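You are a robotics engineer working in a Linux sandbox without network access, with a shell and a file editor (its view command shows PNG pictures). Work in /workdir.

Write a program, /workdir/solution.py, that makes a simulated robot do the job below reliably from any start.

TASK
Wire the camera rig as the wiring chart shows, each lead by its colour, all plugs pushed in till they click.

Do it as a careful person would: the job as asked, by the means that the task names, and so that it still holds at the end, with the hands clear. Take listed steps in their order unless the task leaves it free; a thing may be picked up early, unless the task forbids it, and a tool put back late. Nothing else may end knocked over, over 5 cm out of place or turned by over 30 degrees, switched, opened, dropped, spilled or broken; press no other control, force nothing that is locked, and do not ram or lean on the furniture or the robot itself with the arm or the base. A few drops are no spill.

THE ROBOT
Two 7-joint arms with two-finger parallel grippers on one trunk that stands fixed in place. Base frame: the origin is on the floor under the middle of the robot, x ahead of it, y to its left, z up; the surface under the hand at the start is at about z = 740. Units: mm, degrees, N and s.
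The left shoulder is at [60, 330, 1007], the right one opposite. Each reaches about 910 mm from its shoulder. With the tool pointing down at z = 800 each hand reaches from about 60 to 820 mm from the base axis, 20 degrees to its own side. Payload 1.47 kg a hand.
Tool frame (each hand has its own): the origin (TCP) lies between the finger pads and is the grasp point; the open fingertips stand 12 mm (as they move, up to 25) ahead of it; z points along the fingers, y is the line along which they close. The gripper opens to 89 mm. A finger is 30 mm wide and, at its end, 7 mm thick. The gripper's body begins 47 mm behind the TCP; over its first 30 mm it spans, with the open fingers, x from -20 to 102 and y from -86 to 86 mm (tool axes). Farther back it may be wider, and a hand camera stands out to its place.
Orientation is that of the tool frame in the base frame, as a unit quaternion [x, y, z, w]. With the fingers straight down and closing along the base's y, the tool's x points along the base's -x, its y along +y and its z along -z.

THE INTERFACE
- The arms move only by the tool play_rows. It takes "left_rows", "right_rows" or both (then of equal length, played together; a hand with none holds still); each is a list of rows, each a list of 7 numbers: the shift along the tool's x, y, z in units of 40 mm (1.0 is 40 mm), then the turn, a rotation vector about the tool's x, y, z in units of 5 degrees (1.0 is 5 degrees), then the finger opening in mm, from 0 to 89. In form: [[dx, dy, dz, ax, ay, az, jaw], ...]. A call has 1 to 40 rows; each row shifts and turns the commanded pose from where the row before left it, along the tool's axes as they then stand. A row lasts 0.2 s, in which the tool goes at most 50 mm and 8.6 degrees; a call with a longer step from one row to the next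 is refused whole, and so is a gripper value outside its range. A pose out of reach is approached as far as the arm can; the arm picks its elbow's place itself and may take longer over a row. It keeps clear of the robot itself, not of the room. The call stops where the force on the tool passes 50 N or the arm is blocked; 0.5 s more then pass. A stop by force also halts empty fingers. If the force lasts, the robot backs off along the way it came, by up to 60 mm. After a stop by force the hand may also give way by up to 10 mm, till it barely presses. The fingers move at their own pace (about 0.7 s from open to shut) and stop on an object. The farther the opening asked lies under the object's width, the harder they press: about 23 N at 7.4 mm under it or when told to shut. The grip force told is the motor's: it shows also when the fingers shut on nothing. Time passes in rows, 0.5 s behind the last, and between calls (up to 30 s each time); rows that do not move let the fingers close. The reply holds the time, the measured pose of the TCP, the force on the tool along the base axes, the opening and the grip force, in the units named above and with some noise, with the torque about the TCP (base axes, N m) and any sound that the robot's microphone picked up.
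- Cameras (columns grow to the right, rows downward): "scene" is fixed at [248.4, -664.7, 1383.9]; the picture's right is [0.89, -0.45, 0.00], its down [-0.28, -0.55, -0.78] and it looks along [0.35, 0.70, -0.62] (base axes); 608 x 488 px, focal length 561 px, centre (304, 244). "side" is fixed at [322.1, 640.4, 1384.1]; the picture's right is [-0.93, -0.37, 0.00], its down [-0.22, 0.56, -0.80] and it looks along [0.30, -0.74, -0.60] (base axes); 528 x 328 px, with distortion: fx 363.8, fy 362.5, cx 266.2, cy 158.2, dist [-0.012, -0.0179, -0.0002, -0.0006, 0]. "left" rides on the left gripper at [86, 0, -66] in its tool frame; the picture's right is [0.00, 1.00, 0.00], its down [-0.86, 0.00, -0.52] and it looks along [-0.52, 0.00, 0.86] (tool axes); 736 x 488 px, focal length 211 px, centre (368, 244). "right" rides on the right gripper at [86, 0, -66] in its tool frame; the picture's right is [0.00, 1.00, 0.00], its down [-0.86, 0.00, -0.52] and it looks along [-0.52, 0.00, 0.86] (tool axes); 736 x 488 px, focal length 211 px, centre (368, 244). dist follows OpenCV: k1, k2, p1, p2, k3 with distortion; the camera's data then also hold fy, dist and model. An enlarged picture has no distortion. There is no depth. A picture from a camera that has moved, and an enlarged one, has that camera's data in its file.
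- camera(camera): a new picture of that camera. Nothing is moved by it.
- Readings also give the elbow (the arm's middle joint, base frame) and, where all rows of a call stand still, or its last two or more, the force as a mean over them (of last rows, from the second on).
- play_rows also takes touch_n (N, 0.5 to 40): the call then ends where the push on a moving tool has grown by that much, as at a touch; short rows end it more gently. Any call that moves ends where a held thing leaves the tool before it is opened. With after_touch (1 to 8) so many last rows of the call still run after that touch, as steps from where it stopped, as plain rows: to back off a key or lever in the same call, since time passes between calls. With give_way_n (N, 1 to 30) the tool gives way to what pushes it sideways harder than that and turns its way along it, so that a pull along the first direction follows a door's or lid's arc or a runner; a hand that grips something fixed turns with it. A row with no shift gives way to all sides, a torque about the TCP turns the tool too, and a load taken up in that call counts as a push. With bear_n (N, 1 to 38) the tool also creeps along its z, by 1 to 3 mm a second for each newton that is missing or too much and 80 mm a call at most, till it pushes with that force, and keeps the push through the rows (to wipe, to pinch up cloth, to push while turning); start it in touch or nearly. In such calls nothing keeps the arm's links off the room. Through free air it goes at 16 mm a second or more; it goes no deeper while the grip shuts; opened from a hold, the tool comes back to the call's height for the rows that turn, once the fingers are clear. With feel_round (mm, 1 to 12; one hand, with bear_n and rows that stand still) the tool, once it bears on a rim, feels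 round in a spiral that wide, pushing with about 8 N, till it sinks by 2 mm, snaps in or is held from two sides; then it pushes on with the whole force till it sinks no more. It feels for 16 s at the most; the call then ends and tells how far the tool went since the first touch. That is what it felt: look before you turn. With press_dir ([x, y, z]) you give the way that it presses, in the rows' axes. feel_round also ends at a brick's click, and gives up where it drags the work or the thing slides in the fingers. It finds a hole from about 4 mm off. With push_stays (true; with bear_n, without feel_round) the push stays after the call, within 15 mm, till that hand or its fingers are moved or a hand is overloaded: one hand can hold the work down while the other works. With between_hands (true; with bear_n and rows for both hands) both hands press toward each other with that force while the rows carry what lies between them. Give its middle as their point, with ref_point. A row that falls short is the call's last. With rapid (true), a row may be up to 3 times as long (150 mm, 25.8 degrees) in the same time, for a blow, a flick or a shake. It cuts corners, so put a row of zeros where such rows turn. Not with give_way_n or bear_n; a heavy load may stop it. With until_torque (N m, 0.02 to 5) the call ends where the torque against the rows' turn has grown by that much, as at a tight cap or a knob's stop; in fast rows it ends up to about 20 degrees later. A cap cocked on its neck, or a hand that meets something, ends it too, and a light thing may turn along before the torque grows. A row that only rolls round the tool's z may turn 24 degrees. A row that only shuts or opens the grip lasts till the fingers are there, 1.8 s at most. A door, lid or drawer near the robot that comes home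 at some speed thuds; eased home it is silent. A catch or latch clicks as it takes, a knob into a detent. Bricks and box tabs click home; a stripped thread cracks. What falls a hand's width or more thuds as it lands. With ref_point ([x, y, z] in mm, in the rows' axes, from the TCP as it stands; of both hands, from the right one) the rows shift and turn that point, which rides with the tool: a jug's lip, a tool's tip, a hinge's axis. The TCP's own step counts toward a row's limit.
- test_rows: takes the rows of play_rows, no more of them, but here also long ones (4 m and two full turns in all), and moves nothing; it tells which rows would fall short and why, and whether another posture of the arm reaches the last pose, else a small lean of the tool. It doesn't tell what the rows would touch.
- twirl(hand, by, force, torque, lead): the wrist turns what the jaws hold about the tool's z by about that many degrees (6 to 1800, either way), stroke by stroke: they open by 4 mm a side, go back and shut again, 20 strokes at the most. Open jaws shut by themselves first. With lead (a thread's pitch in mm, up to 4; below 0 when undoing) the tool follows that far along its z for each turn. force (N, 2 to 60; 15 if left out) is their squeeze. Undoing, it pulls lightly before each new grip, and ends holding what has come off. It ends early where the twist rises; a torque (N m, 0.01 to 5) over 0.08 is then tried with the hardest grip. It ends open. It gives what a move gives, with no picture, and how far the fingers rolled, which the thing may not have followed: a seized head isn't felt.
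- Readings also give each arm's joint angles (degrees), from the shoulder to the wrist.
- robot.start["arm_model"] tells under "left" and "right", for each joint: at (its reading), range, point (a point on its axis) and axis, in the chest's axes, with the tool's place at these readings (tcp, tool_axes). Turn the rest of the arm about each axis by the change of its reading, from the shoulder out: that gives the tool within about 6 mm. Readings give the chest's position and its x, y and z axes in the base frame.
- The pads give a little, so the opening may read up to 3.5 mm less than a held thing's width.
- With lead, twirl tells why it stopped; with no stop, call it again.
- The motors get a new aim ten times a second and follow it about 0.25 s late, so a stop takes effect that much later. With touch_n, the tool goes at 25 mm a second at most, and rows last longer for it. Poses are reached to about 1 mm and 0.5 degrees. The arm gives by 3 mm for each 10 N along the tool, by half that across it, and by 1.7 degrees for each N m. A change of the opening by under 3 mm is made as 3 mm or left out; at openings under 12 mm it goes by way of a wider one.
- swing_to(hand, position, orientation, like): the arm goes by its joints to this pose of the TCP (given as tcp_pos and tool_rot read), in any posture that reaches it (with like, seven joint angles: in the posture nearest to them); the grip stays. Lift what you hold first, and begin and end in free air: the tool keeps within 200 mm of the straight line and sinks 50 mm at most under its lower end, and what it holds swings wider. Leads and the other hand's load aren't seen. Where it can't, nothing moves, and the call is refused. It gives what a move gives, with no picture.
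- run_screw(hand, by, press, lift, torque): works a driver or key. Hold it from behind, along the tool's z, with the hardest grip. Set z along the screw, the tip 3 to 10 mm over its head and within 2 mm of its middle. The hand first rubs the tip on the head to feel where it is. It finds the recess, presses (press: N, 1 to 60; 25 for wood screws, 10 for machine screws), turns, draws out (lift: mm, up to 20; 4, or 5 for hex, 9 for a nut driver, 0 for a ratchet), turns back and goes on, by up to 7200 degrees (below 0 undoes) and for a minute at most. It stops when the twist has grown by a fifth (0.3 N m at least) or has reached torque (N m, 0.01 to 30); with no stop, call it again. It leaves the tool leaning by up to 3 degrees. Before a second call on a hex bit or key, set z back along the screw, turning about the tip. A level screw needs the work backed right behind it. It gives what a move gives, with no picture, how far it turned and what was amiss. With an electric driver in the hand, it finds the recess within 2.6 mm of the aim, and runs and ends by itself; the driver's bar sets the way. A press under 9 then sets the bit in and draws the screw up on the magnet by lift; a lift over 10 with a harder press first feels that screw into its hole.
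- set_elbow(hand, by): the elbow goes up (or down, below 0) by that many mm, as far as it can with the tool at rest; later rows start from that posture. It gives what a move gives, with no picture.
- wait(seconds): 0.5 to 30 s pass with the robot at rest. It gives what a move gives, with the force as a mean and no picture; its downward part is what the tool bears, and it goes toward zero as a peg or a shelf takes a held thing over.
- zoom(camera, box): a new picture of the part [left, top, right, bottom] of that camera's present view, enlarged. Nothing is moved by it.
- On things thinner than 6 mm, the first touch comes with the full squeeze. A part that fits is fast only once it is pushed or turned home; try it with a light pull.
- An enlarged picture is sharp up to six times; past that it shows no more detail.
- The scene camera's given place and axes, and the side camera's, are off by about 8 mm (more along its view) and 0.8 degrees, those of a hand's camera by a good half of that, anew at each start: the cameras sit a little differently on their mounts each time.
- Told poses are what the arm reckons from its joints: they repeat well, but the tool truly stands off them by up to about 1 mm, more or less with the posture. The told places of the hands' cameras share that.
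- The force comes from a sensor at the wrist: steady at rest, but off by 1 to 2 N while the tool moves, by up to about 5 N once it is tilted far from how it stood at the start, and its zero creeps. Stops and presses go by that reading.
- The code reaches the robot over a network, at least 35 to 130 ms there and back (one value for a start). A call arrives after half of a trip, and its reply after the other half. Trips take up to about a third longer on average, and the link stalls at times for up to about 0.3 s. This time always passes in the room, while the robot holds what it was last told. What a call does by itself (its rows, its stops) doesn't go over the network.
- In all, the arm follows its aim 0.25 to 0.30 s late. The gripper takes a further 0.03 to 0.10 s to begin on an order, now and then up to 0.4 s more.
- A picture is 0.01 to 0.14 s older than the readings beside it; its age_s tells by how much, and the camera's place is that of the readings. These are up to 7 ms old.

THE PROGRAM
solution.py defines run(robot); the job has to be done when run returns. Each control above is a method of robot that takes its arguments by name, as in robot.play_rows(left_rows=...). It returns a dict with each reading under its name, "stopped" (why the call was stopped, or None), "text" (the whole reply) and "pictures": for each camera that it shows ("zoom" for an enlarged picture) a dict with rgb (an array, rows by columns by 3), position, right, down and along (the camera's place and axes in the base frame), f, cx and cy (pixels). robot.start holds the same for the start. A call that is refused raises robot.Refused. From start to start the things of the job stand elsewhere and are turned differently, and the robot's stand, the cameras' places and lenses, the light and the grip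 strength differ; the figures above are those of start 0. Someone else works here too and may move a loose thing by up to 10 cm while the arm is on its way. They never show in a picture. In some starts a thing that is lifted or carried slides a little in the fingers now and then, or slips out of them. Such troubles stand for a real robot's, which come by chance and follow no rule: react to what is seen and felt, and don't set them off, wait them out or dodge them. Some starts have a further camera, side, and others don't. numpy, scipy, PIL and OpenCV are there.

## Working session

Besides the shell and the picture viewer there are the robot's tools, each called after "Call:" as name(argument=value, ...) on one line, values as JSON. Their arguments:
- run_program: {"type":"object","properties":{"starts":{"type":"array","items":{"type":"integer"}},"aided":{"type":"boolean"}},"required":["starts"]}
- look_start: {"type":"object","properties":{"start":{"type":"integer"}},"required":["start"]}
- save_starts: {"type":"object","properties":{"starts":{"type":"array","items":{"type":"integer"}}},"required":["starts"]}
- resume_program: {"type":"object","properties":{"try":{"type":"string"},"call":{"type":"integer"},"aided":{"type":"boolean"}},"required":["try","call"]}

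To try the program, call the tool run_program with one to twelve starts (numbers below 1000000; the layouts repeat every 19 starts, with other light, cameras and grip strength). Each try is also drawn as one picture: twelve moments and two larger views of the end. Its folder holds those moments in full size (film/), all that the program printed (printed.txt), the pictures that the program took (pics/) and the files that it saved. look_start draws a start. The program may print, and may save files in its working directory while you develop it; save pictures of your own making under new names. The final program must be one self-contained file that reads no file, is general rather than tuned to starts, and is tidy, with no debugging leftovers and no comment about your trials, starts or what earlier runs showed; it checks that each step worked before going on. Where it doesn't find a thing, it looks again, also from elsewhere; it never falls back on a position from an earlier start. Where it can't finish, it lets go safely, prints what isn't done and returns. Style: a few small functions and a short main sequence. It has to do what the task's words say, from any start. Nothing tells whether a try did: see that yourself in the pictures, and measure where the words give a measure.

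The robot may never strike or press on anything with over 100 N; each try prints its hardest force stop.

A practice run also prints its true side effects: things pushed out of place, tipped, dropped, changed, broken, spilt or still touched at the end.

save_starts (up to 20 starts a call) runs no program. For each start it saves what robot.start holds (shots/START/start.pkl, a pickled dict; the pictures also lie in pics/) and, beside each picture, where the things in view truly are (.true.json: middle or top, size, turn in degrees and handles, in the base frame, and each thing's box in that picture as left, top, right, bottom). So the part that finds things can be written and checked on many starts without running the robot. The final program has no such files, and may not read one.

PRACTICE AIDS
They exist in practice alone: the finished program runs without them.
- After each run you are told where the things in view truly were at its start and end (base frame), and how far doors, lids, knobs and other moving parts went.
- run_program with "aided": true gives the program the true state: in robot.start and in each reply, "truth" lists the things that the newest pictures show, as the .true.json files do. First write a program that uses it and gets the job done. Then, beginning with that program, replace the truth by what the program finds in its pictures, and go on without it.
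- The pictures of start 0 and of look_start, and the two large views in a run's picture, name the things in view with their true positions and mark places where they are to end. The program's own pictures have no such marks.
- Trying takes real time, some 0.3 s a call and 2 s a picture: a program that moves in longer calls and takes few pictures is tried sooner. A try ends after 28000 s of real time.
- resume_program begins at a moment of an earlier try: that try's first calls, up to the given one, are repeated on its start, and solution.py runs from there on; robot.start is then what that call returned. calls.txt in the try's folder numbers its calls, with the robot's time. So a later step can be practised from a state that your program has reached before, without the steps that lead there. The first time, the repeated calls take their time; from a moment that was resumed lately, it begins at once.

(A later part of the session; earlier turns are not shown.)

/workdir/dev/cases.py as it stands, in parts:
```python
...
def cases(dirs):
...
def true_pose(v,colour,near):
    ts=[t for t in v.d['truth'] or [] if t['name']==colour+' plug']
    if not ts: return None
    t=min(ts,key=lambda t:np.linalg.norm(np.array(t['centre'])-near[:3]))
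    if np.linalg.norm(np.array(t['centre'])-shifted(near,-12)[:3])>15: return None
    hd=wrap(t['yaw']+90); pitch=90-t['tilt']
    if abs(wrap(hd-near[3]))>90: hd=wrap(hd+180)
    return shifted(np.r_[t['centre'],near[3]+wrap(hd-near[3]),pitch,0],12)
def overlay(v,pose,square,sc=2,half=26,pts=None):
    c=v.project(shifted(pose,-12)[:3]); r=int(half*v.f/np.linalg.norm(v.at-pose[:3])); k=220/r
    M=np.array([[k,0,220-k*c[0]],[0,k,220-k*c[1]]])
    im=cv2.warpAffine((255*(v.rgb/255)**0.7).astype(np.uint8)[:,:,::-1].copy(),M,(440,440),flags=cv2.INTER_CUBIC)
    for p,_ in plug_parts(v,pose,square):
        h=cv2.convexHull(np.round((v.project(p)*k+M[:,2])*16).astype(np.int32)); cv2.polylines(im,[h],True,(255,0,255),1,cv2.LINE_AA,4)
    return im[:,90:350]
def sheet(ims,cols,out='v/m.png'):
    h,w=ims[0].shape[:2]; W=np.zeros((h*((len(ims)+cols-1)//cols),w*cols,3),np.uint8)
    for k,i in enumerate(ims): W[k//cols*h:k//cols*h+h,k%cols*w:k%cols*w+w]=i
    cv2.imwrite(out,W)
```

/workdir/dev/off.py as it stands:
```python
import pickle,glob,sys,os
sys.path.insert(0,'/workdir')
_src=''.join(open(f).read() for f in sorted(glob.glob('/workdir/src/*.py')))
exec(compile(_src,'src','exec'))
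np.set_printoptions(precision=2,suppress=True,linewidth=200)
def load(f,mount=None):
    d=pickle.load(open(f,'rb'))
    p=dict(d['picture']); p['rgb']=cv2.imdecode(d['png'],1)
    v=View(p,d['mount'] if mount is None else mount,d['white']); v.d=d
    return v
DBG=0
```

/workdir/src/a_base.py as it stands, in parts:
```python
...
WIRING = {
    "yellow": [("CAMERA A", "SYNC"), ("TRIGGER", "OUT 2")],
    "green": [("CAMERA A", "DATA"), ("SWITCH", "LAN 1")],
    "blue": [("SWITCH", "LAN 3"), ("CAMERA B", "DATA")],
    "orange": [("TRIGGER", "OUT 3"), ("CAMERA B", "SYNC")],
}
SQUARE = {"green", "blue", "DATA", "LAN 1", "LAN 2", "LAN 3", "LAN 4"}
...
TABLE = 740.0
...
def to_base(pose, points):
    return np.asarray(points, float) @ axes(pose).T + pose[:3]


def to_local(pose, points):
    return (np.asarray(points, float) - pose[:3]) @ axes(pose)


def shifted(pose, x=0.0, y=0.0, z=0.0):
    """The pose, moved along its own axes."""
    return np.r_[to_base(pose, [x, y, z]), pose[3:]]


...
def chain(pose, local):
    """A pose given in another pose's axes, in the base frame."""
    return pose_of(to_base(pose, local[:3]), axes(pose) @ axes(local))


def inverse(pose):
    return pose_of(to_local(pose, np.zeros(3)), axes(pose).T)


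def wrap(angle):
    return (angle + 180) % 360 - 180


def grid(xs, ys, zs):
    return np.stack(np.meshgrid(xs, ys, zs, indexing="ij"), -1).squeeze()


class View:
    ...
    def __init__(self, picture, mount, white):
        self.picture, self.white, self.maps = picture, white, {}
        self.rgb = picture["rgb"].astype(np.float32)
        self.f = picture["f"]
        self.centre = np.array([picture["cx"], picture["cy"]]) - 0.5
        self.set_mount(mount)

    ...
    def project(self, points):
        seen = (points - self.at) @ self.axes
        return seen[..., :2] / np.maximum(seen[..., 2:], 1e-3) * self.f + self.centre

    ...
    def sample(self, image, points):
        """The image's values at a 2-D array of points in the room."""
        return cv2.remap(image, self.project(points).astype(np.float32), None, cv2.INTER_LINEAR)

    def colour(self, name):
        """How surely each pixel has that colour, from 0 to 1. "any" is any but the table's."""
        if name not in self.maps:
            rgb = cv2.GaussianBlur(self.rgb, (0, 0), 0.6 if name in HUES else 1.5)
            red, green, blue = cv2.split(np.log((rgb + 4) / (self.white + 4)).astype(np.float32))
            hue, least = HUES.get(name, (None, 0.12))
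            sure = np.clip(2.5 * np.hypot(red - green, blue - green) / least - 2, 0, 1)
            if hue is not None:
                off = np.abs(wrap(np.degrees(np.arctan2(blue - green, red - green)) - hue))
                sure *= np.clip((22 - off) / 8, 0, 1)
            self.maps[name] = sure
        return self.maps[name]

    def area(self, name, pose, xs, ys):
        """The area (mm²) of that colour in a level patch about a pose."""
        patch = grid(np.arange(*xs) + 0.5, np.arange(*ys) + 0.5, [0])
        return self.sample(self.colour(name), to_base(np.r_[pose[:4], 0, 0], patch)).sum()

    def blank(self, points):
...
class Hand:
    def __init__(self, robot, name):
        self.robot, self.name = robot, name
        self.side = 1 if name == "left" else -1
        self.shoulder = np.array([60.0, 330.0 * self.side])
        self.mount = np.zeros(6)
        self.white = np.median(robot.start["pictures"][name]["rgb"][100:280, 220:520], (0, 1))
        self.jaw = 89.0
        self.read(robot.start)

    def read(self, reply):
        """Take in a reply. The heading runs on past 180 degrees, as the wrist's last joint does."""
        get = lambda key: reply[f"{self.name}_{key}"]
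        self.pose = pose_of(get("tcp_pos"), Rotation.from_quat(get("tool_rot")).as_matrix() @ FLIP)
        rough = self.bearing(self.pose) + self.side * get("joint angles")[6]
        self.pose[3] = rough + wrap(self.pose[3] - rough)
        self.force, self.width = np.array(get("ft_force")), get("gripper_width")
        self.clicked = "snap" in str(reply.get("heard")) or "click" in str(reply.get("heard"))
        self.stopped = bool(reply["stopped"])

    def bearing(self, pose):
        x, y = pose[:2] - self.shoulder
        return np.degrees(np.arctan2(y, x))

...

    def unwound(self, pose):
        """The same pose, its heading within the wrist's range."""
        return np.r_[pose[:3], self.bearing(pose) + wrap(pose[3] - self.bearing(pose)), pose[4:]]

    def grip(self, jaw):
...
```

View /workdir/v/m.png

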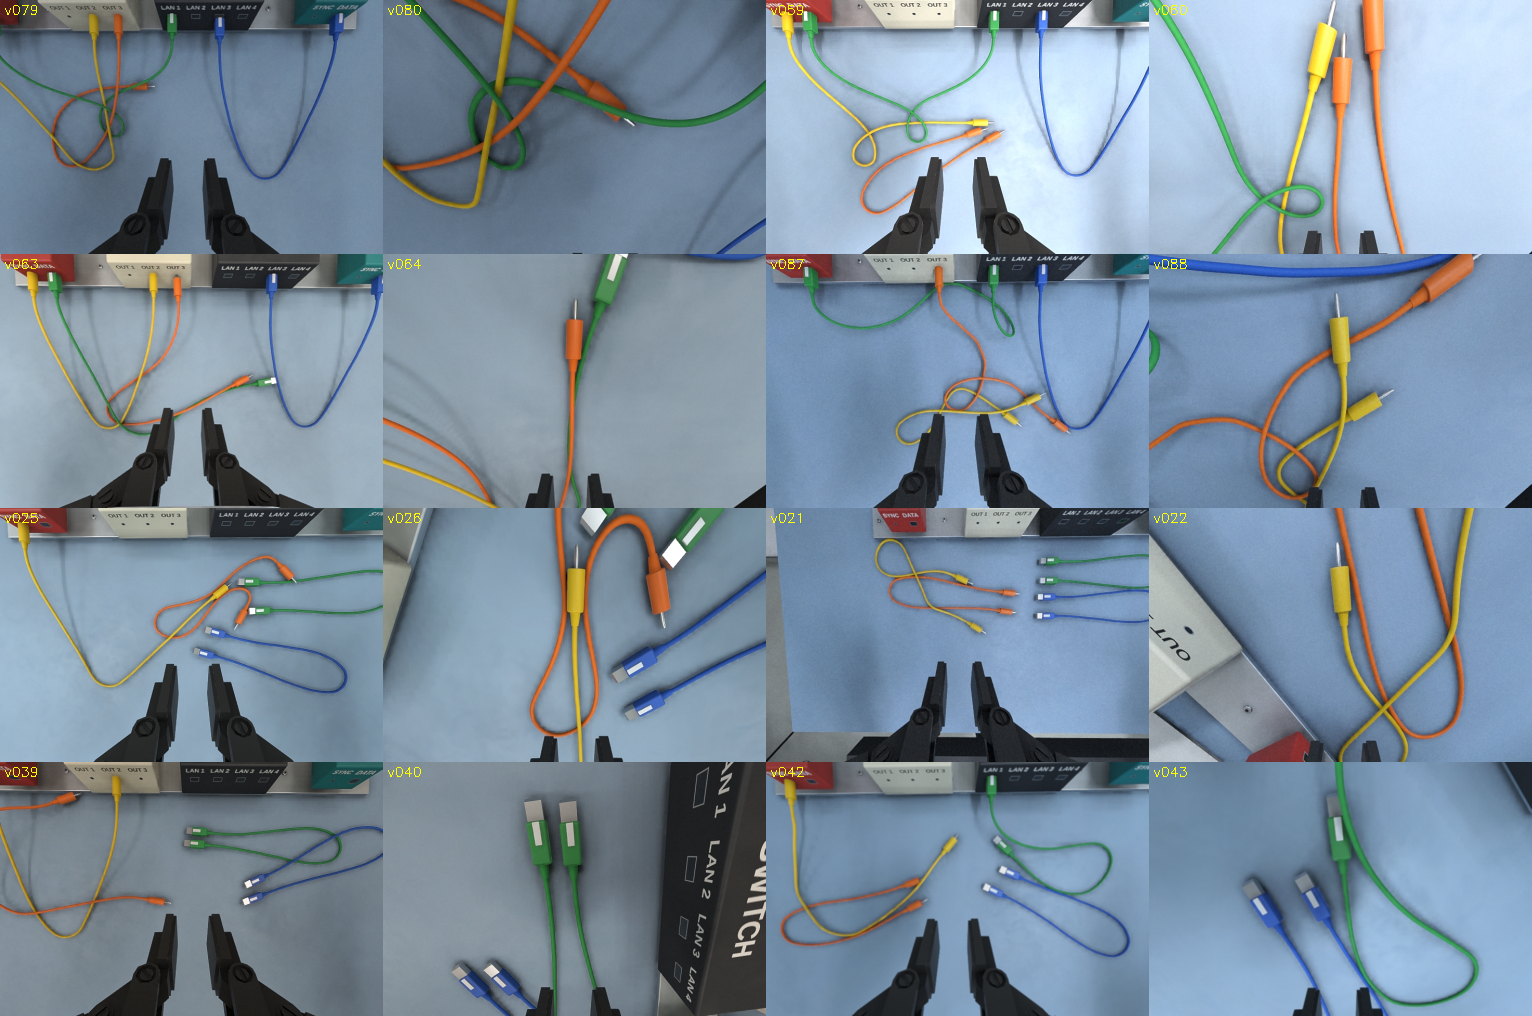

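```bash
cd /workdir && grep -E "stop=st|SHORT" runs/009_start2/log.txt | cut -c1-120; sed -n '/c462 ==/,/c500 /p' runs/009_start2/log.txt | cut -c1-150 | head -20; cat runs/009_start2/printed.txt | tail -3; tail -2 runs/009_start2/calls.txt
```

```text
    call 103 t=156.5 left [600.7, 46.1, 772.6] F=[0.0, 0.2, 0.4] heard=None stop=stopped in row 12 (left hand): the forc
    call 125 t=190.4 left [560.7, 85.8, 769.6] F=[-0.2, 0.4, 0.7] heard=None stop=stopped in row 3 (left hand): the forc
    call 142 t=213.2 left [561.4, 84.5, 774.5] F=[0.0, 0.3, -0.2] heard=None stop=stopped in row 5 (left hand): the forc
    call 148 t=225.1 left [600.2, 39.4, 770.3] F=[0.0, 0.2, 0.1] heard=None stop=stopped in row 2 (left hand): the force
    call 169 t=261.3 left [553.3, -81.3, 769.9] F=[-0.1, 0.4, 0.0] heard=None stop=stopped in row 3 (left hand): the for
    call 197 t=320.2 left [682.4, 293.0, 808.4] F=[-3.6, -0.4, 0.6] heard=snap stop=stopped in row 12 (left hand): the f
    call 262 t=431.6 right [587.7, 5.2, 774.8] F=[1.0, 0.0, 1.7] heard=None stop=stopped in row 11 (right hand): the for
    call 293 t=484.0 right [678.5, -37.1, 811.1] F=[-3.5, -1.2, 1.1] heard=snap stop=stopped in row 14 (right hand): the
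    call 322 t=540.5 left [681.3, 257.0, 808.5] F=[-2.7, 0.2, -1.0] heard=snap stop=stopped in row 12 (left hand): the f
    call 351 t=595.8 right [675.5, -302.6, 809.3] F=[-1.0, 0.1, 0.9] heard=None stop=stopped in row 10 (right hand): the
    call 352 t=598.8 right [680.9, -302.8, 809.0] F=[-0.8, 0.1, 0.2] heard=snap stop=stopped in row 12 (right hand): the
    call 380 t=645.5 right [669.0, -113.4, 810.1] F=[0.1, 0.4, 0.3] heard=None stop=stopped in row 6 (right hand): the f
    call 384 t=653.3 right [680.9, -113.3, 810.5] F=[-3.5, -0.6, -0.8] heard=snap stop=stopped in row 12 (right hand): t
    call 455 t=775.8 left [682.0, 89.8, 809.1] F=[-3.8, 0.0, 0.6] heard=snap stop=stopped in row 13 (left hand): the for
    call 477 t=811.4 left [522.3, 112.1, 770.6] F=[-0.6, 0.3, 1.9] heard=None stop=stopped in row 12 (left hand): the fo
    call 504 t=859.5 left [681.8, 49.7, 808.7] F=[-5.0, 0.9, 1.8] heard=snap stop=stopped in row 12 (left hand): the for
    call 533 t=918.0 right [682.2, -266.8, 809.4] F=[-4.2, -0.4, 0.6] heard=snap stop=stopped in row 13 (right hand): th
c462 == orange (TRIGGER, OUT 3) [513.9 -24.7 746.4 -70.    0.    0. ] left
  [v072] left call 466 orange plug [509.0, -13.0, 747.0] hd -73.0 tilt 90 local [  87.3   -0.7 -112.2]
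c466 inspect [512.3 -24.2 746.1 -72.8  -0.1   0. ] 0.02
c466 crowding 40.69 6.02 21 2
c466 by cable [468.5 115.  743.  -68.5   0.    0. ] [53. -3.]
c472 touch 0.60 [-0.5  0.3  0.7]
c474 grip 1.40 [-0.3  0.4  0.3] 3.10
    call 477 t=811.4 left [522.3, 112.1, 770.6] F=[-0.6, 0.3, 1.9] heard=None stop=stopped in row 12 (left hand): the force
  [v073] left call 483 
c483 overview orange ((1.23, [507.  -61.3 746.4 -60.    0.    0. ]), (1.12, [532.  -34.5 746.4 -90.    0.    0. ]))
c483 == orange (TRIGGER, OUT 3) [532.  -34.5 746.4 -90.    0.    0. ] left
  [v074] left call 487 orange plug [531.0, -22.0, 747.0] hd -86.0 tilt 90 local [  87.3   -0.8 -111.9]
c487 inspect [532.1 -33.3 746.2 -86.   -0.1   0. ] 0.01
c487 crowding 7.39 0.00 21 9
  [v075] left call 491 orange plug [531.0, -22.0, 747.0] hd -86.0 tilt 90 local [   5.9   -0.4 -106.4]
c491 pick [532.1 -33.2 745.6 -85.9   1.6   0. ] 0.01 [-0.4  0.4]
c494 touch 0.30 [-0.8  0.4  0.9]
c496 grip 0.30 [-0.7  0.3  0.5] 12.90
c496 held [ 17.7   0.  -19.4  -0.    0.3  -0. ]
  [v076] left call 500 orange plug [661.0, 51.0, 817.0] hd 0.0 tilt 91 local [  6.5   0.2 -18.6]
537 923.4 s play_rows
538 927.2 s play_rows
```

```bash
cd /workdir && cp -r src src_009 && python3 - <<'E'
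s=open('src/a_base.py').read()
old=s[s.index("    def colour(self, name):"):s.index("    def area(self")]
s=s.replace('''        self.rgb = picture["rgb"].astype(np.float32)
''','''        self.rgb = picture["rgb"].astype(np.float32)
        self.log = cv2.GaussianBlur(np.log(self.rgb + 12), (0, 0), 1.0)
''')
s=s.replace('''    def area(self, name, pose, xs, ys):
        """The area (mm²) of that colour in a level patch about a pose."""
        patch = grid(np.arange(*xs) + 0.5, np.arange(*ys) + 0.5, [0])
        return self.sample(self.colour(name), to_base(np.r_[pose[:4], 0, 0], patch)).sum()
''','''    def others(self, name):
        """How surely each pixel shows a lead of another colour."""
        return sum(self.colour(other) for other in WIRING if other != name)

    def area(self, image, pose, xs, ys):
        """The area (mm²) that a colour's image covers in a patch of a pose's own x-y plane."""
        return self.sample(image, to_base(pose, grid(np.arange(*xs) + 0.5, np.arange(*ys) + 0.5, [0]))).sum()
''')
s=s.replace('''        self.jaw = 89.0
''','''        self.jaw, self.popped = 89.0, False
''')
s=s.replace('''        rough = self.bearing(self.pose) + self.side * get("joint angles")[6]
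        self.pose[3] = rough + wrap(self.pose[3] - rough)
''','''        rough = self.bearing(self.pose) + self.side * get("joint angles")[6]
        self.skew = wrap(self.pose[3] - rough)
        self.pose[3] = rough + self.skew
''')
s=s.replace('''        self.clicked = "snap" in str(reply.get("heard")) or "click" in str(reply.get("heard"))
''','''        heard = str(reply.get("heard"))
        self.clicked, self.popped = "snap" in heard or "click" in heard, self.popped or "pop" in heard
''')
s=s.replace('''    def unwound(self, pose):
        """The same pose, its heading within the wrist's range."""
        return np.r_[pose[:3], self.bearing(pose) + wrap(pose[3] - self.bearing(pose)), pose[4:]]
''','''    def unwound(self, pose, limit=170):
        """The same pose, its heading brought within the wrist's range."""
        middle = self.bearing(pose) + self.skew
        return np.r_[pose[:3], middle + np.clip(wrap(pose[3] - middle), -limit, limit), pose[4:]]
''')
open('src/a_base.py','w').write(s)
E
cat > src/c_plugs.py <<'E'


# ---------------------------------------------------------------- finding the plugs
# A plug's own origin is the middle of its body's front face.

def block(xs, ys, zs):
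    return grid(xs, ys, zs).reshape(-1, 3).astype(float)


def rod(*sections):
    """Points round a part whose sections are circles: (x, radius)."""
    turn = np.radians(np.arange(0, 360, 15))
    return np.array([[x, r * np.cos(a), r * np.sin(a)] for x, r in sections for a in turn])


def bar(*sections):
    """The corners of a part whose sections are rectangles: (x, half width, half height)."""
    return np.vstack([block([x], [-y, y], [-z, z]) for x, y, z in sections])


BOOT = rod((-38, 2.8), (-27, 4.4))
BODY = {False: rod((-27.9, 5.85), (-27.45, 6.3), (-0.45, 6.3), (0, 5.85)),
        True: bar((-28, 5.85, 4.85), (-26.6, 7.25, 4.85), (-26.6, 5.85, 6.25),
                  (-1.4, 7.25, 4.85), (-1.4, 5.85, 6.25), (0, 5.85, 4.85))}
NOSE = {False: rod((0, 1.8), (11.5, 1.8), (13, 1.2)), True: bar((0, 6, 3.5), (10, 6, 3.5), (13, 5.2, 2.5))}
LATCH = block([-15, -0.9], [-2.6, 2.6], [6.1, 7.2])
LYING_HEIGHT = TABLE + 6.3


def sight_plugs(view, colour, low, high, pixel):
    """Rough poses of what looks like a lying plug of that colour in a rectangle, with scores, best first."""
    rim = int(36 / pixel)
    xs, ys = (np.arange(a - rim * pixel, b + rim * pixel, pixel) for a, b in zip(low, high))
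    own, others = (view.sample(image, grid(xs, ys, [LYING_HEIGHT])) for image in (view.colour(colour), view.others(colour)))
    disc = cv2.getStructuringElement(cv2.MORPH_ELLIPSE, (int(12 / pixel) | 1,) * 2)
    plan = np.maximum(own, 0.6 * np.minimum(others, cv2.dilate(own, disc)))
    headings, around, scores = np.arange(-180, 180, 10), np.arange(-rim, rim + 1) * pixel, []
    weigh = lambda *parts: cv2.filter2D(plan, -1, sum(weight * part / part.sum() for weight, part in parts))
    for heading in headings:
        x, y, _ = np.moveaxis(to_local(np.array([0, 0, 0, heading, 0, 0]), grid(around, around, [0])), -1, 0)
        body, tail, off = np.abs(x) < 12, (x > -34) & (x < -17), np.abs(y)
        sides = [weigh((1.0, body & (np.abs(y - side) < 1.8))) for side in (-4.6, 4.6)]
        scores.append(np.minimum(*sides) + weigh((-0.6, body & (off > 10) & (off < 15)), (0.4, tail & (off < 2)),
                                                 (-0.3, tail & (off > 6) & (off < 9)),
                                                 (-0.6, (x > 16) & (x < 28) & (off < 3))))
    scores = np.array(scores)[:, rim:-rim, rim:-rim]
    best, which, found = scores.max(0), scores.argmax(0), []
    while best.max() > 0.6 and len(found) < 4:
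        i, j = np.unravel_index(best.argmax(), best.shape)
        middle = np.array([xs[rim + i], ys[rim + j], LYING_HEIGHT, headings[which[i, j]], 0, 0])
        found.append((best[i, j], shifted(middle, 14)))
        x, y, _ = np.moveaxis(to_local(middle, grid(xs[rim:-rim], ys[rim:-rim], [0])), -1, 0)
        best[(np.abs(x + 5) < 30) & (np.abs(y) < 11)] = 0
    return found


def plug_parts(view, pose, square):
    """The convex parts that a plug shows to a camera, the hindmost first."""
    eye = to_local(pose, view.at)
    parts = [BOOT, BODY[square], NOSE[square]][::1 if eye[0] > 0 else -1] + [LATCH] * int(square and eye[2] > 0)
    return [to_base(pose, part) for part in parts]


def outlines(view, parts, covers, spacing):
    """Points along the visible outlines of convex parts, and the outlines' normals in the picture."""
    labels, places, normals = np.zeros(view.rgb.shape[:2], np.uint8), [], []
    for label, part in enumerate(parts + covers, 1):
        cv2.fillConvexPoly(labels, cv2.convexHull(view.project(part).round().astype(np.int32)), label)
    for label, part in enumerate(parts, 1):
        ring = cv2.convexHull(view.project(part).astype(np.float32), returnPoints=False).ravel()
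        ring = part[np.r_[ring, ring[0]]]
        sides = np.diff(view.project(ring), axis=0)
        lengths = np.linalg.norm(sides, axis=1)
        ends = np.r_[0, np.cumsum(lengths)]
        at = np.linspace(0, ends[-1], int(ends[-1] / spacing) + 3)[1:-1]
        place = np.array([np.interp(at, ends, column) for column in ring.T]).T
        normal = (sides[:, ::-1] * [1, -1] / lengths[:, None])[np.searchsorted(ends, at) - 1]
        inside = (view.project(place) - 1.5 * normal).astype(np.float32)
        shows = cv2.remap(labels, inside[None], None, cv2.INTER_NEAREST)[0] == label
        places.append(place)
        normals.append(normal * shows[:, None])
    return np.vstack(places), np.vstack(normals)


def find_edges(view, pose, square, covers, reach):
    """For points on a plug's outlines: how far off the picture's edge is (mm), its strength, and how the pose moves them."""
    scale = view.f / np.linalg.norm(view.at - pose[:3])
    places, normals = outlines(view, plug_parts(view, pose, square), covers, 0.7 * scale)
    pixels, across = view.project(places), np.linspace(-2 * reach, 2 * reach, 41)
    lines = (pixels[:, None] + normals[:, None] * across[:, None] * scale).astype(np.float32)
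    profiles = cv2.remap(view.log, lines, None, cv2.INTER_LINEAR, borderMode=cv2.BORDER_REPLICATE)
    change = np.linalg.norm(np.gradient(profiles, across * scale, axis=1), axis=2)
    best = (change * np.exp(-0.5 * (across / reach) ** 2)).argmax(1)
    change *= np.abs(across - across[best, None]) < 2.5 / scale
    peak = np.maximum(change - 0.6 * change.max(1, keepdims=True), 1e-9)
    nudged = [view.project(to_base(pose + 0.01 * step, to_local(pose, places))) for step in np.eye(6)]
    slopes = ((nudged - pixels) * normals).sum(2).T / scale / 0.01
    return np.c_[peak @ across / peak.sum(1), np.minimum(change.max(1) / 0.04, 1), slopes][normals.any(1)]


def fit_plug(views, colour, guess, leeway, covers=()):
    """The plug's pose that best fits the edges in the views, and the share of its outlines found there.

    `leeway` tells how far each number may stray from the guess; `covers` are solids in front of the plug.
    """
    pose, square = guess.copy(), colour in SQUARE
    hold = 1 / np.r_[leeway, 25 if square else 0.01]
    for reach in (2.5, 2, 1.5, 1, 0.7, 0.5, 0.4):
        edges = np.vstack([find_edges(view, pose, square, list(covers), reach) for view in views])
        offsets, strengths, slopes, step = edges[:, 0], edges[:, 1], edges[:, 2:], np.zeros(6)
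        for _ in range(5):
            weights = strengths / np.hypot(1, (offsets - slopes @ step) * 3 / reach)
            step = np.linalg.lstsq(np.r_[slopes * weights[:, None], np.diag(hold)],
                                   np.r_[offsets * weights, (guess - pose) * hold], rcond=None)[0]
        pose += step
    return pose, np.sum((np.abs(offsets) < 0.3) & (strengths > 0.5)) / max(len(edges), 1)


def shows_latch(view, colour, plug):
    """Whether a square plug has its light latch where that pose has it."""
    return view.area(view.colour(colour), shifted(plug, z=7), (-13, -3), (-1, 1)) < 10


def gap_to_port(view, colour, port):
    """How far a plug's body stands off a port's face; None if no plug of that colour is in it."""
    gaps = np.arange(-2, 14)
    cover = [sum(view.area(view.colour(colour), port, (-28 - gap, -gap), ys) for ys in [(-7, -3), (3, 7)]) for gap in gaps]
    return gaps[np.argmax(cover)] if max(cover) > 90 else None


def cable_spots(view, colour, plug):
    """Poses along the cable, every 6 mm from the plug's boot backward."""
    spot, spots = shifted(np.r_[plug[:2], TABLE + 3, plug[3], 0, 0], -38), []
    turns = np.outer(np.arange(-16, 17, 2), [0, 0, 0, 1, 0, 0])
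    while len(spots) < 20:
        cover = np.array([view.area(view.colour(colour), spot + turn, (-18, 0), (-2, 2)) for turn in turns])
        if cover.max() < 22:
            break
        spot = shifted(spot + np.average(turns, 0, np.maximum(cover - 0.9 * cover.max(), 0)), -6)
        spots.append(spot)
    return spots[2:]


def crowding(view, colour, spot, half_width):
    """The area (mm²) of other leads over a spot of a lead, and of anything at all where the fingers would go."""
    over = view.area(view.others(colour), spot, (-16, 16), (2 - half_width, half_width - 2))
    beside = sum(view.area(view.colour("any"), shifted(spot, y=side * (half_width + 7)), (-17, 17), (-5, 5)) for side in (-1, 1))
    return over, beside
E
cat > dev/t_new.py <<'E'
exec(open('dev/off.py').read()); exec(open('dev/cases.py').read())
cv2.setNumThreads(1)
dirs=sorted(glob.glob(sys.argv[2] if len(sys.argv)>2 else 'runs/009_*'))
H,P=cases(dirs); R={}; ims=[]
def stats():
    for k,r in R.items(): r=np.array(r); print(k,len(r),np.median(r,0),1.48*np.median(np.abs(r-np.median(r,0)),0))
if sys.argv[1]=='h':
  for f,c,held,seen in H:
    v=load(f); hp=v.d['pose']; held=held*[1,1,1,1,0,1]; g=chain(hp,held); T=true_pose(v,c,g)
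    w=v.d['width']/2-1.2
    p,q=fit_plug([v],c,g,[15,10,15,15,40],[to_base(hp,block([-15,15],[s*w,s*15],[-25,10])) for s in (-1,1)])
    l=chain(inverse(hp),p); tl=chain(inverse(hp),T)
    R.setdefault(c in SQUARE,[]).append(np.r_[l-tl,q])
    if abs(l[4]-tl[4])>1.8 or q<0.8: print(f[9:],c,l,tl,round(q,2)); ims.append(overlay(v,p,c in SQUARE))
else:
  for f1,f2,c,ins,pk in P:
    v=load(f1); v2=load(f2); mid=shifted(ins,-13)[:3]
    for sc,g in sight_plugs(v,c,mid[:2]-20,mid[:2]+20,0.8)[:1]:
        p,q=fit_plug([v],c,g,[10,10,2,20,10]); T=true_pose(v,c,p)
        if T is None: print(f1,'no truth'); continue
        p2,q2=fit_plug([v,v2],c,p,[10,10,10,20,30])
        e,e2=[np.r_[to_local(T,x[:3]),(x-T)[3:]] for x in (p,p2)]
        R.setdefault((c in SQUARE,1),[]).append(np.r_[e,q]); R.setdefault((c in SQUARE,2),[]).append(np.r_[e2,q2])
        if np.abs(e[:2]).max()>3 or np.abs(e2[:2]).max()>2.5 or abs(e2[4])>5 or min(q,q2)<0.55 or (c in SQUARE and not shows_latch(v,c,p)):
            print(f1[9:],c,T[4],e,round(q,2),e2,round(q2,2)); ims+=[overlay(v,p,c in SQUARE),overlay(v2,p2,c in SQUARE)]
stats()
if ims: sheet(ims[:12],6,'v/m2.png')
E
export OMP_NUM_THREADS=1; python3 dev/t_new.py h > v/a.txt 2>&1 & python3 dev/t_new.py p; wait; cat v/a.txt
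```

```text
start0/v049.pkl blue 0.0 [ 0.08  0.27 -1.16 -0.36  8.95 -0.  ] 0.84 [ 0.52  0.2  -1.32 -0.41  5.81 -0.23] 0.78
start11/v021.pkl yellow [ 16.17  -1.03 -26.12  -2.08   2.48   0.  ] [ 19.5   -0.39 -24.    -0.69   0.     0.11] 0.59
Traceback (most recent call last):
  File "/workdir/dev/t_new.py", line 14, in <module>
    if abs(l[4]-tl[4])>1.8 or q<0.8: print(f[9:],c,l,tl,round(q,2)); ims.append(overlay(v,p,c in SQUARE))
                                                                                ~~~~~~~^^^^^^^^^^^^^^^^^
  File "<string>", line 29, in overlay
ValueError: too many values to unpack (expected 2)Traceback (most recent call last):
  File "/workdir/dev/t_new.py", line 25, in <module>
    print(f1[9:],c,T[4],e,round(q,2),e2,round(q2,2)); ims+=[overlay(v,p,c in SQUARE),overlay(v2,p2,c in SQUARE)]
                                                            ~~~~~~~^^^^^^^^^^^^^^^^^
  File "<string>", line 29, in overlay
ValueError: too many values to unpack (expected 2)
```

```bash
cd /workdir; ls; wc -l src/*.py dev/*.py; cat src/a_base.py
```

```text
build.sh
dev
pics
runs
shots
solution.py
src
src_009
start0
v
  235 src/a_base.py
   98 src/b_rig.py
  148 src/c_plugs.py
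  117 src/d_handle.py
  217 src/e_job.py
   27 dev/ba0.py
   42 dev/cal.py
   35 dev/cases.py
   68 dev/edge.py
   46 dev/hooks.py
   48 dev/lib0.py
   47 dev/lib1.py
   14 dev/mont.py
   11 dev/off.py
   23 dev/rect0.py
   32 dev/rigs.py
   19 dev/t_ba.py
   16 dev/t_ba2.py
   33 dev/t_cal.py
   11 dev/t_col.py
   30 dev/t_collect.py
   15 dev/t_edge.py
   13 dev/t_edge2.py
   20 dev/t_edge3.py
   13 dev/t_face.py
   27 dev/t_new.py
   34 dev/t_plug.py
   17 dev/tab.py
   20 dev/tri.py
 1476 total
"""Wire the camera rig: find the ports and plugs with the hand cameras, push each plug home.

A pose is [x, y, z, heading, pitch, roll] in mm and degrees. Its own axes are x ahead, y left
and z up: ahead is a plug's nose, a port's way in, and the side of a hand that bears the camera.
"""
import itertools

import cv2
import numpy as np
from scipy.optimize import least_squares
from scipy.spatial.transform import Rotation

# The wiring chart. Each lead's left port comes first.
WIRING = {
    "yellow": [("CAMERA A", "SYNC"), ("TRIGGER", "OUT 2")],
    "green": [("CAMERA A", "DATA"), ("SWITCH", "LAN 1")],
    "blue": [("SWITCH", "LAN 3"), ("CAMERA B", "DATA")],
    "orange": [("TRIGGER", "OUT 3"), ("CAMERA B", "SYNC")],
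}
SQUARE = {"green", "blue", "DATA", "LAN 1", "LAN 2", "LAN 3", "LAN 4"}

# Each device: its place along the rail and its ports' places on it.
DEVICES = {
    "CAMERA A": (280, {"SYNC": 18, "DATA": -18}),
    "TRIGGER": (95, {"OUT 1": 40, "OUT 2": 0, "OUT 3": -40}),
    "SWITCH": (-90, {"LAN 1": 57, "LAN 2": 19, "LAN 3": -19, "LAN 4": -57}),
    "CAMERA B": (-280, {"SYNC": 18, "DATA": -18}),
}
TABLE = 740.0
PORT_HEIGHT = TABLE + 50
DEVICE_TOP = TABLE + 79
TRAVEL_HEIGHT = TABLE + 125
REACH = 712

# Hue (degrees) and least saturation, in log colour ratios against the table top.
HUES = {"yellow": (-75, 0.6), "orange": (-40, 0.55), "green": (-137, 0.4), "blue": (122, 0.22),
        "red": (-5, 0.7), "teal": (-175, 0.5)}

CAMERA_AT = np.array([86.5, 0.0, 66.3])
CAMERA_AXES = np.array([[0, -1, 0], [-0.856, 0, 0.517], [-0.517, 0, -0.856]]).T
FLIP = np.diag([1.0, -1.0, -1.0])


# ---------------------------------------------------------------- geometry and pictures

def axes(pose):
    return Rotation.from_euler("ZYX", pose[3:], degrees=True).as_matrix()


def to_base(pose, points):
    return np.asarray(points, float) @ axes(pose).T + pose[:3]


def to_local(pose, points):
    return (np.asarray(points, float) - pose[:3]) @ axes(pose)


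def shifted(pose, x=0.0, y=0.0, z=0.0):
    """The pose, moved along its own axes."""
    return np.r_[to_base(pose, [x, y, z]), pose[3:]]


def pose_of(place, turn):
    return np.r_[place, Rotation.from_matrix(turn).as_euler("ZYX", degrees=True)]


def chain(pose, local):
    """A pose given in another pose's axes, in the base frame."""
    return pose_of(to_base(pose, local[:3]), axes(pose) @ axes(local))


def inverse(pose):
    return pose_of(to_local(pose, np.zeros(3)), axes(pose).T)


def wrap(angle):
    return (angle + 180) % 360 - 180


def grid(xs, ys, zs):
    return np.stack(np.meshgrid(xs, ys, zs, indexing="ij"), -1).squeeze()


class View:
    """A hand camera's picture. `mount` is how far the camera sits off its told place."""

    def __init__(self, picture, mount, white):
        self.picture, self.white, self.maps = picture, white, {}
        self.rgb = picture["rgb"].astype(np.float32)
        self.log = cv2.GaussianBlur(np.log(self.rgb + 12), (0, 0), 1.0)
        self.f = picture["f"]
        self.centre = np.array([picture["cx"], picture["cy"]]) - 0.5
        self.set_mount(mount)

    def set_mount(self, mount):
        told = np.array([self.picture[k] for k in ("right", "down", "along")]).T
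        self.at = self.picture["position"] + told @ mount[:3]
        self.axes = told @ Rotation.from_rotvec(mount[3:], degrees=True).as_matrix()

    def project(self, points):
        seen = (points - self.at) @ self.axes
        return seen[..., :2] / np.maximum(seen[..., 2:], 1e-3) * self.f + self.centre

    def on_level(self, pixel, z):
        ray = self.axes @ np.r_[(pixel - self.centre) / self.f, 1]
        return self.at + ray * (z - self.at[2]) / ray[2]

    def sample(self, image, points):
        """The image's values at a 2-D array of points in the room."""
        return cv2.remap(image, self.project(points).astype(np.float32), None, cv2.INTER_LINEAR)

    def colour(self, name):
        """How surely each pixel has that colour, from 0 to 1. "any" is any but the table's."""
        if name not in self.maps:
            rgb = cv2.GaussianBlur(self.rgb, (0, 0), 0.6 if name in HUES else 1.5)
            red, green, blue = cv2.split(np.log((rgb + 4) / (self.white + 4)).astype(np.float32))
            hue, least = HUES.get(name, (None, 0.12))
            sure = np.clip(2.5 * np.hypot(red - green, blue - green) / least - 2, 0, 1)
            if hue is not None:
                off = np.abs(wrap(np.degrees(np.arctan2(blue - green, red - green)) - hue))
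                sure *= np.clip((22 - off) / 8, 0, 1)
            self.maps[name] = sure
        return self.maps[name]

    def others(self, name):
        """How surely each pixel shows a lead of another colour."""
        return sum(self.colour(other) for other in WIRING if other != name)

    def area(self, image, pose, xs, ys):
        """The area (mm²) that a colour's image covers in a patch of a pose's own x-y plane."""
        return self.sample(image, to_base(pose, grid(np.arange(*xs) + 0.5, np.arange(*ys) + 0.5, [0]))).sum()

    def blank(self, points):
        """Paint over a convex solid, so that it isn't found."""
        cv2.fillConvexPoly(self.rgb, cv2.convexHull(self.project(points).astype(np.int32)), self.white.tolist())
        self.maps = {}


# ---------------------------------------------------------------- hands

class Hand:
    def __init__(self, robot, name):
        self.robot, self.name = robot, name
        self.side = 1 if name == "left" else -1
        self.shoulder = np.array([60.0, 330.0 * self.side])
        self.mount = np.zeros(6)
        self.white = np.median(robot.start["pictures"][name]["rgb"][100:280, 220:520], (0, 1))
        self.jaw, self.popped = 89.0, False
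        self.read(robot.start)

    def read(self, reply):
        """Take in a reply. The heading runs on past 180 degrees, as the wrist's last joint does."""
        get = lambda key: reply[f"{self.name}_{key}"]
        self.pose = pose_of(get("tcp_pos"), Rotation.from_quat(get("tool_rot")).as_matrix() @ FLIP)
        rough = self.bearing(self.pose) + self.side * get("joint angles")[6]
        self.skew = wrap(self.pose[3] - rough)
        self.pose[3] = rough + self.skew
        self.force, self.width = np.array(get("ft_force")), get("gripper_width")
        heard = str(reply.get("heard"))
        self.clicked, self.popped = "snap" in heard or "click" in heard, self.popped or "pop" in heard
        self.stopped = bool(reply["stopped"])

    def bearing(self, pose):
        x, y = pose[:2] - self.shoulder
        return np.degrees(np.arctan2(y, x))

    def reaches(self, pose, spare=0.0):
        return 250 < np.linalg.norm(pose[:2] - self.shoulder) < REACH - spare

    def unwound(self, pose, limit=170):
        """The same pose, its heading brought within the wrist's range."""
        middle = self.bearing(pose) + self.skew
        return np.r_[pose[:3], middle + np.clip(wrap(pose[3] - middle), -limit, limit), pose[4:]]

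    def grip(self, jaw):
        self.jaw = jaw
        self.play([[0] * 6] * 3)

    def play(self, rows, **options):
        rows = [[float(v) for v in row] + [float(self.jaw)] for row in rows]
        self.read(self.robot.play_rows(**{self.name + "_rows": rows}, **options))

    def move(self, goal, step=40.0, **options):
        """Go straight to a pose, by `step` mm a row. False if stopped or short of it."""
        start, goal = self.pose, np.asarray(goal, float)
        way = goal - start
        count = int(max(np.linalg.norm(way[:3]) / step, np.abs(way[3:]).sum() / 8)) + 1
        turns = [axes(start + way * i / count) @ FLIP for i in range(count + 1)]
        rows = [np.r_[a.T @ way[:3] / count / 40, Rotation.from_matrix(a.T @ b).as_rotvec(degrees=True) / 5]
                for a, b in zip(turns, turns[1:])]
        for first in range(0, count, 40):
            self.play(rows[first:first + 40], **options)
            if self.stopped:
                return False
        return np.abs(self.pose - goal).max() < 6

    def settle(self, goal, within=0.6):
        """Work off what the joints' friction leaves of a move."""
        for _ in range(4):
            if np.abs(goal - self.pose).max() <= within:
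                return
            self.move(self.pose + 0.75 * (goal - self.pose))

    def travel(self, goal, **options):
        """Go to a pose by way of the free air over the rig and the cables."""
        goal = np.asarray(goal, float)
        over = goal.copy()
        over[2] = max(goal[2], TRAVEL_HEIGHT)
        if self.pose[2] < TRAVEL_HEIGHT - 15:
            self.move(np.r_[self.pose[:2], TRAVEL_HEIGHT, self.pose[3:]], **options)
        arrived = self.move(over, **options)
        return arrived and (over[2] == goal[2] or self.move(goal, **options))

    def park(self):
        place = np.array([330, 450 * self.side, TABLE + 260, -45 * self.side, 0, 0])
        if np.linalg.norm(self.pose[:3] - place[:3]) > 30:
            self.travel(place)

    def camera_pose(self, at, heading, pitch=0.0):
        """The hand's pose that puts its camera at a point."""
        return shifted(np.r_[at, heading, pitch, 0], *-CAMERA_AT)

    def look(self, at=None, zoom=1.0):
        self.play([[0] * 6])
        if at is None:
            picture = self.robot.camera(camera=self.name)["pictures"][self.name]
            return View(picture, self.mount, self.white)
        lens = self.robot.start["pictures"][self.name]
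        size = np.array(lens["rgb"].shape[1::-1], float)
        seen = (to_local(self.pose, at) - CAMERA_AT) @ CAMERA_AXES - self.mount[:3]
        half = size / 2 / zoom
        middle = np.clip(seen[:2] / seen[2] * lens["f"] + size / 2, half, size - half)
        box = [float(v) for v in np.r_[middle - half, middle + half]]
        return View(self.robot.zoom(camera=self.name, box=box)["pictures"]["zoom"], self.mount, self.white)
```

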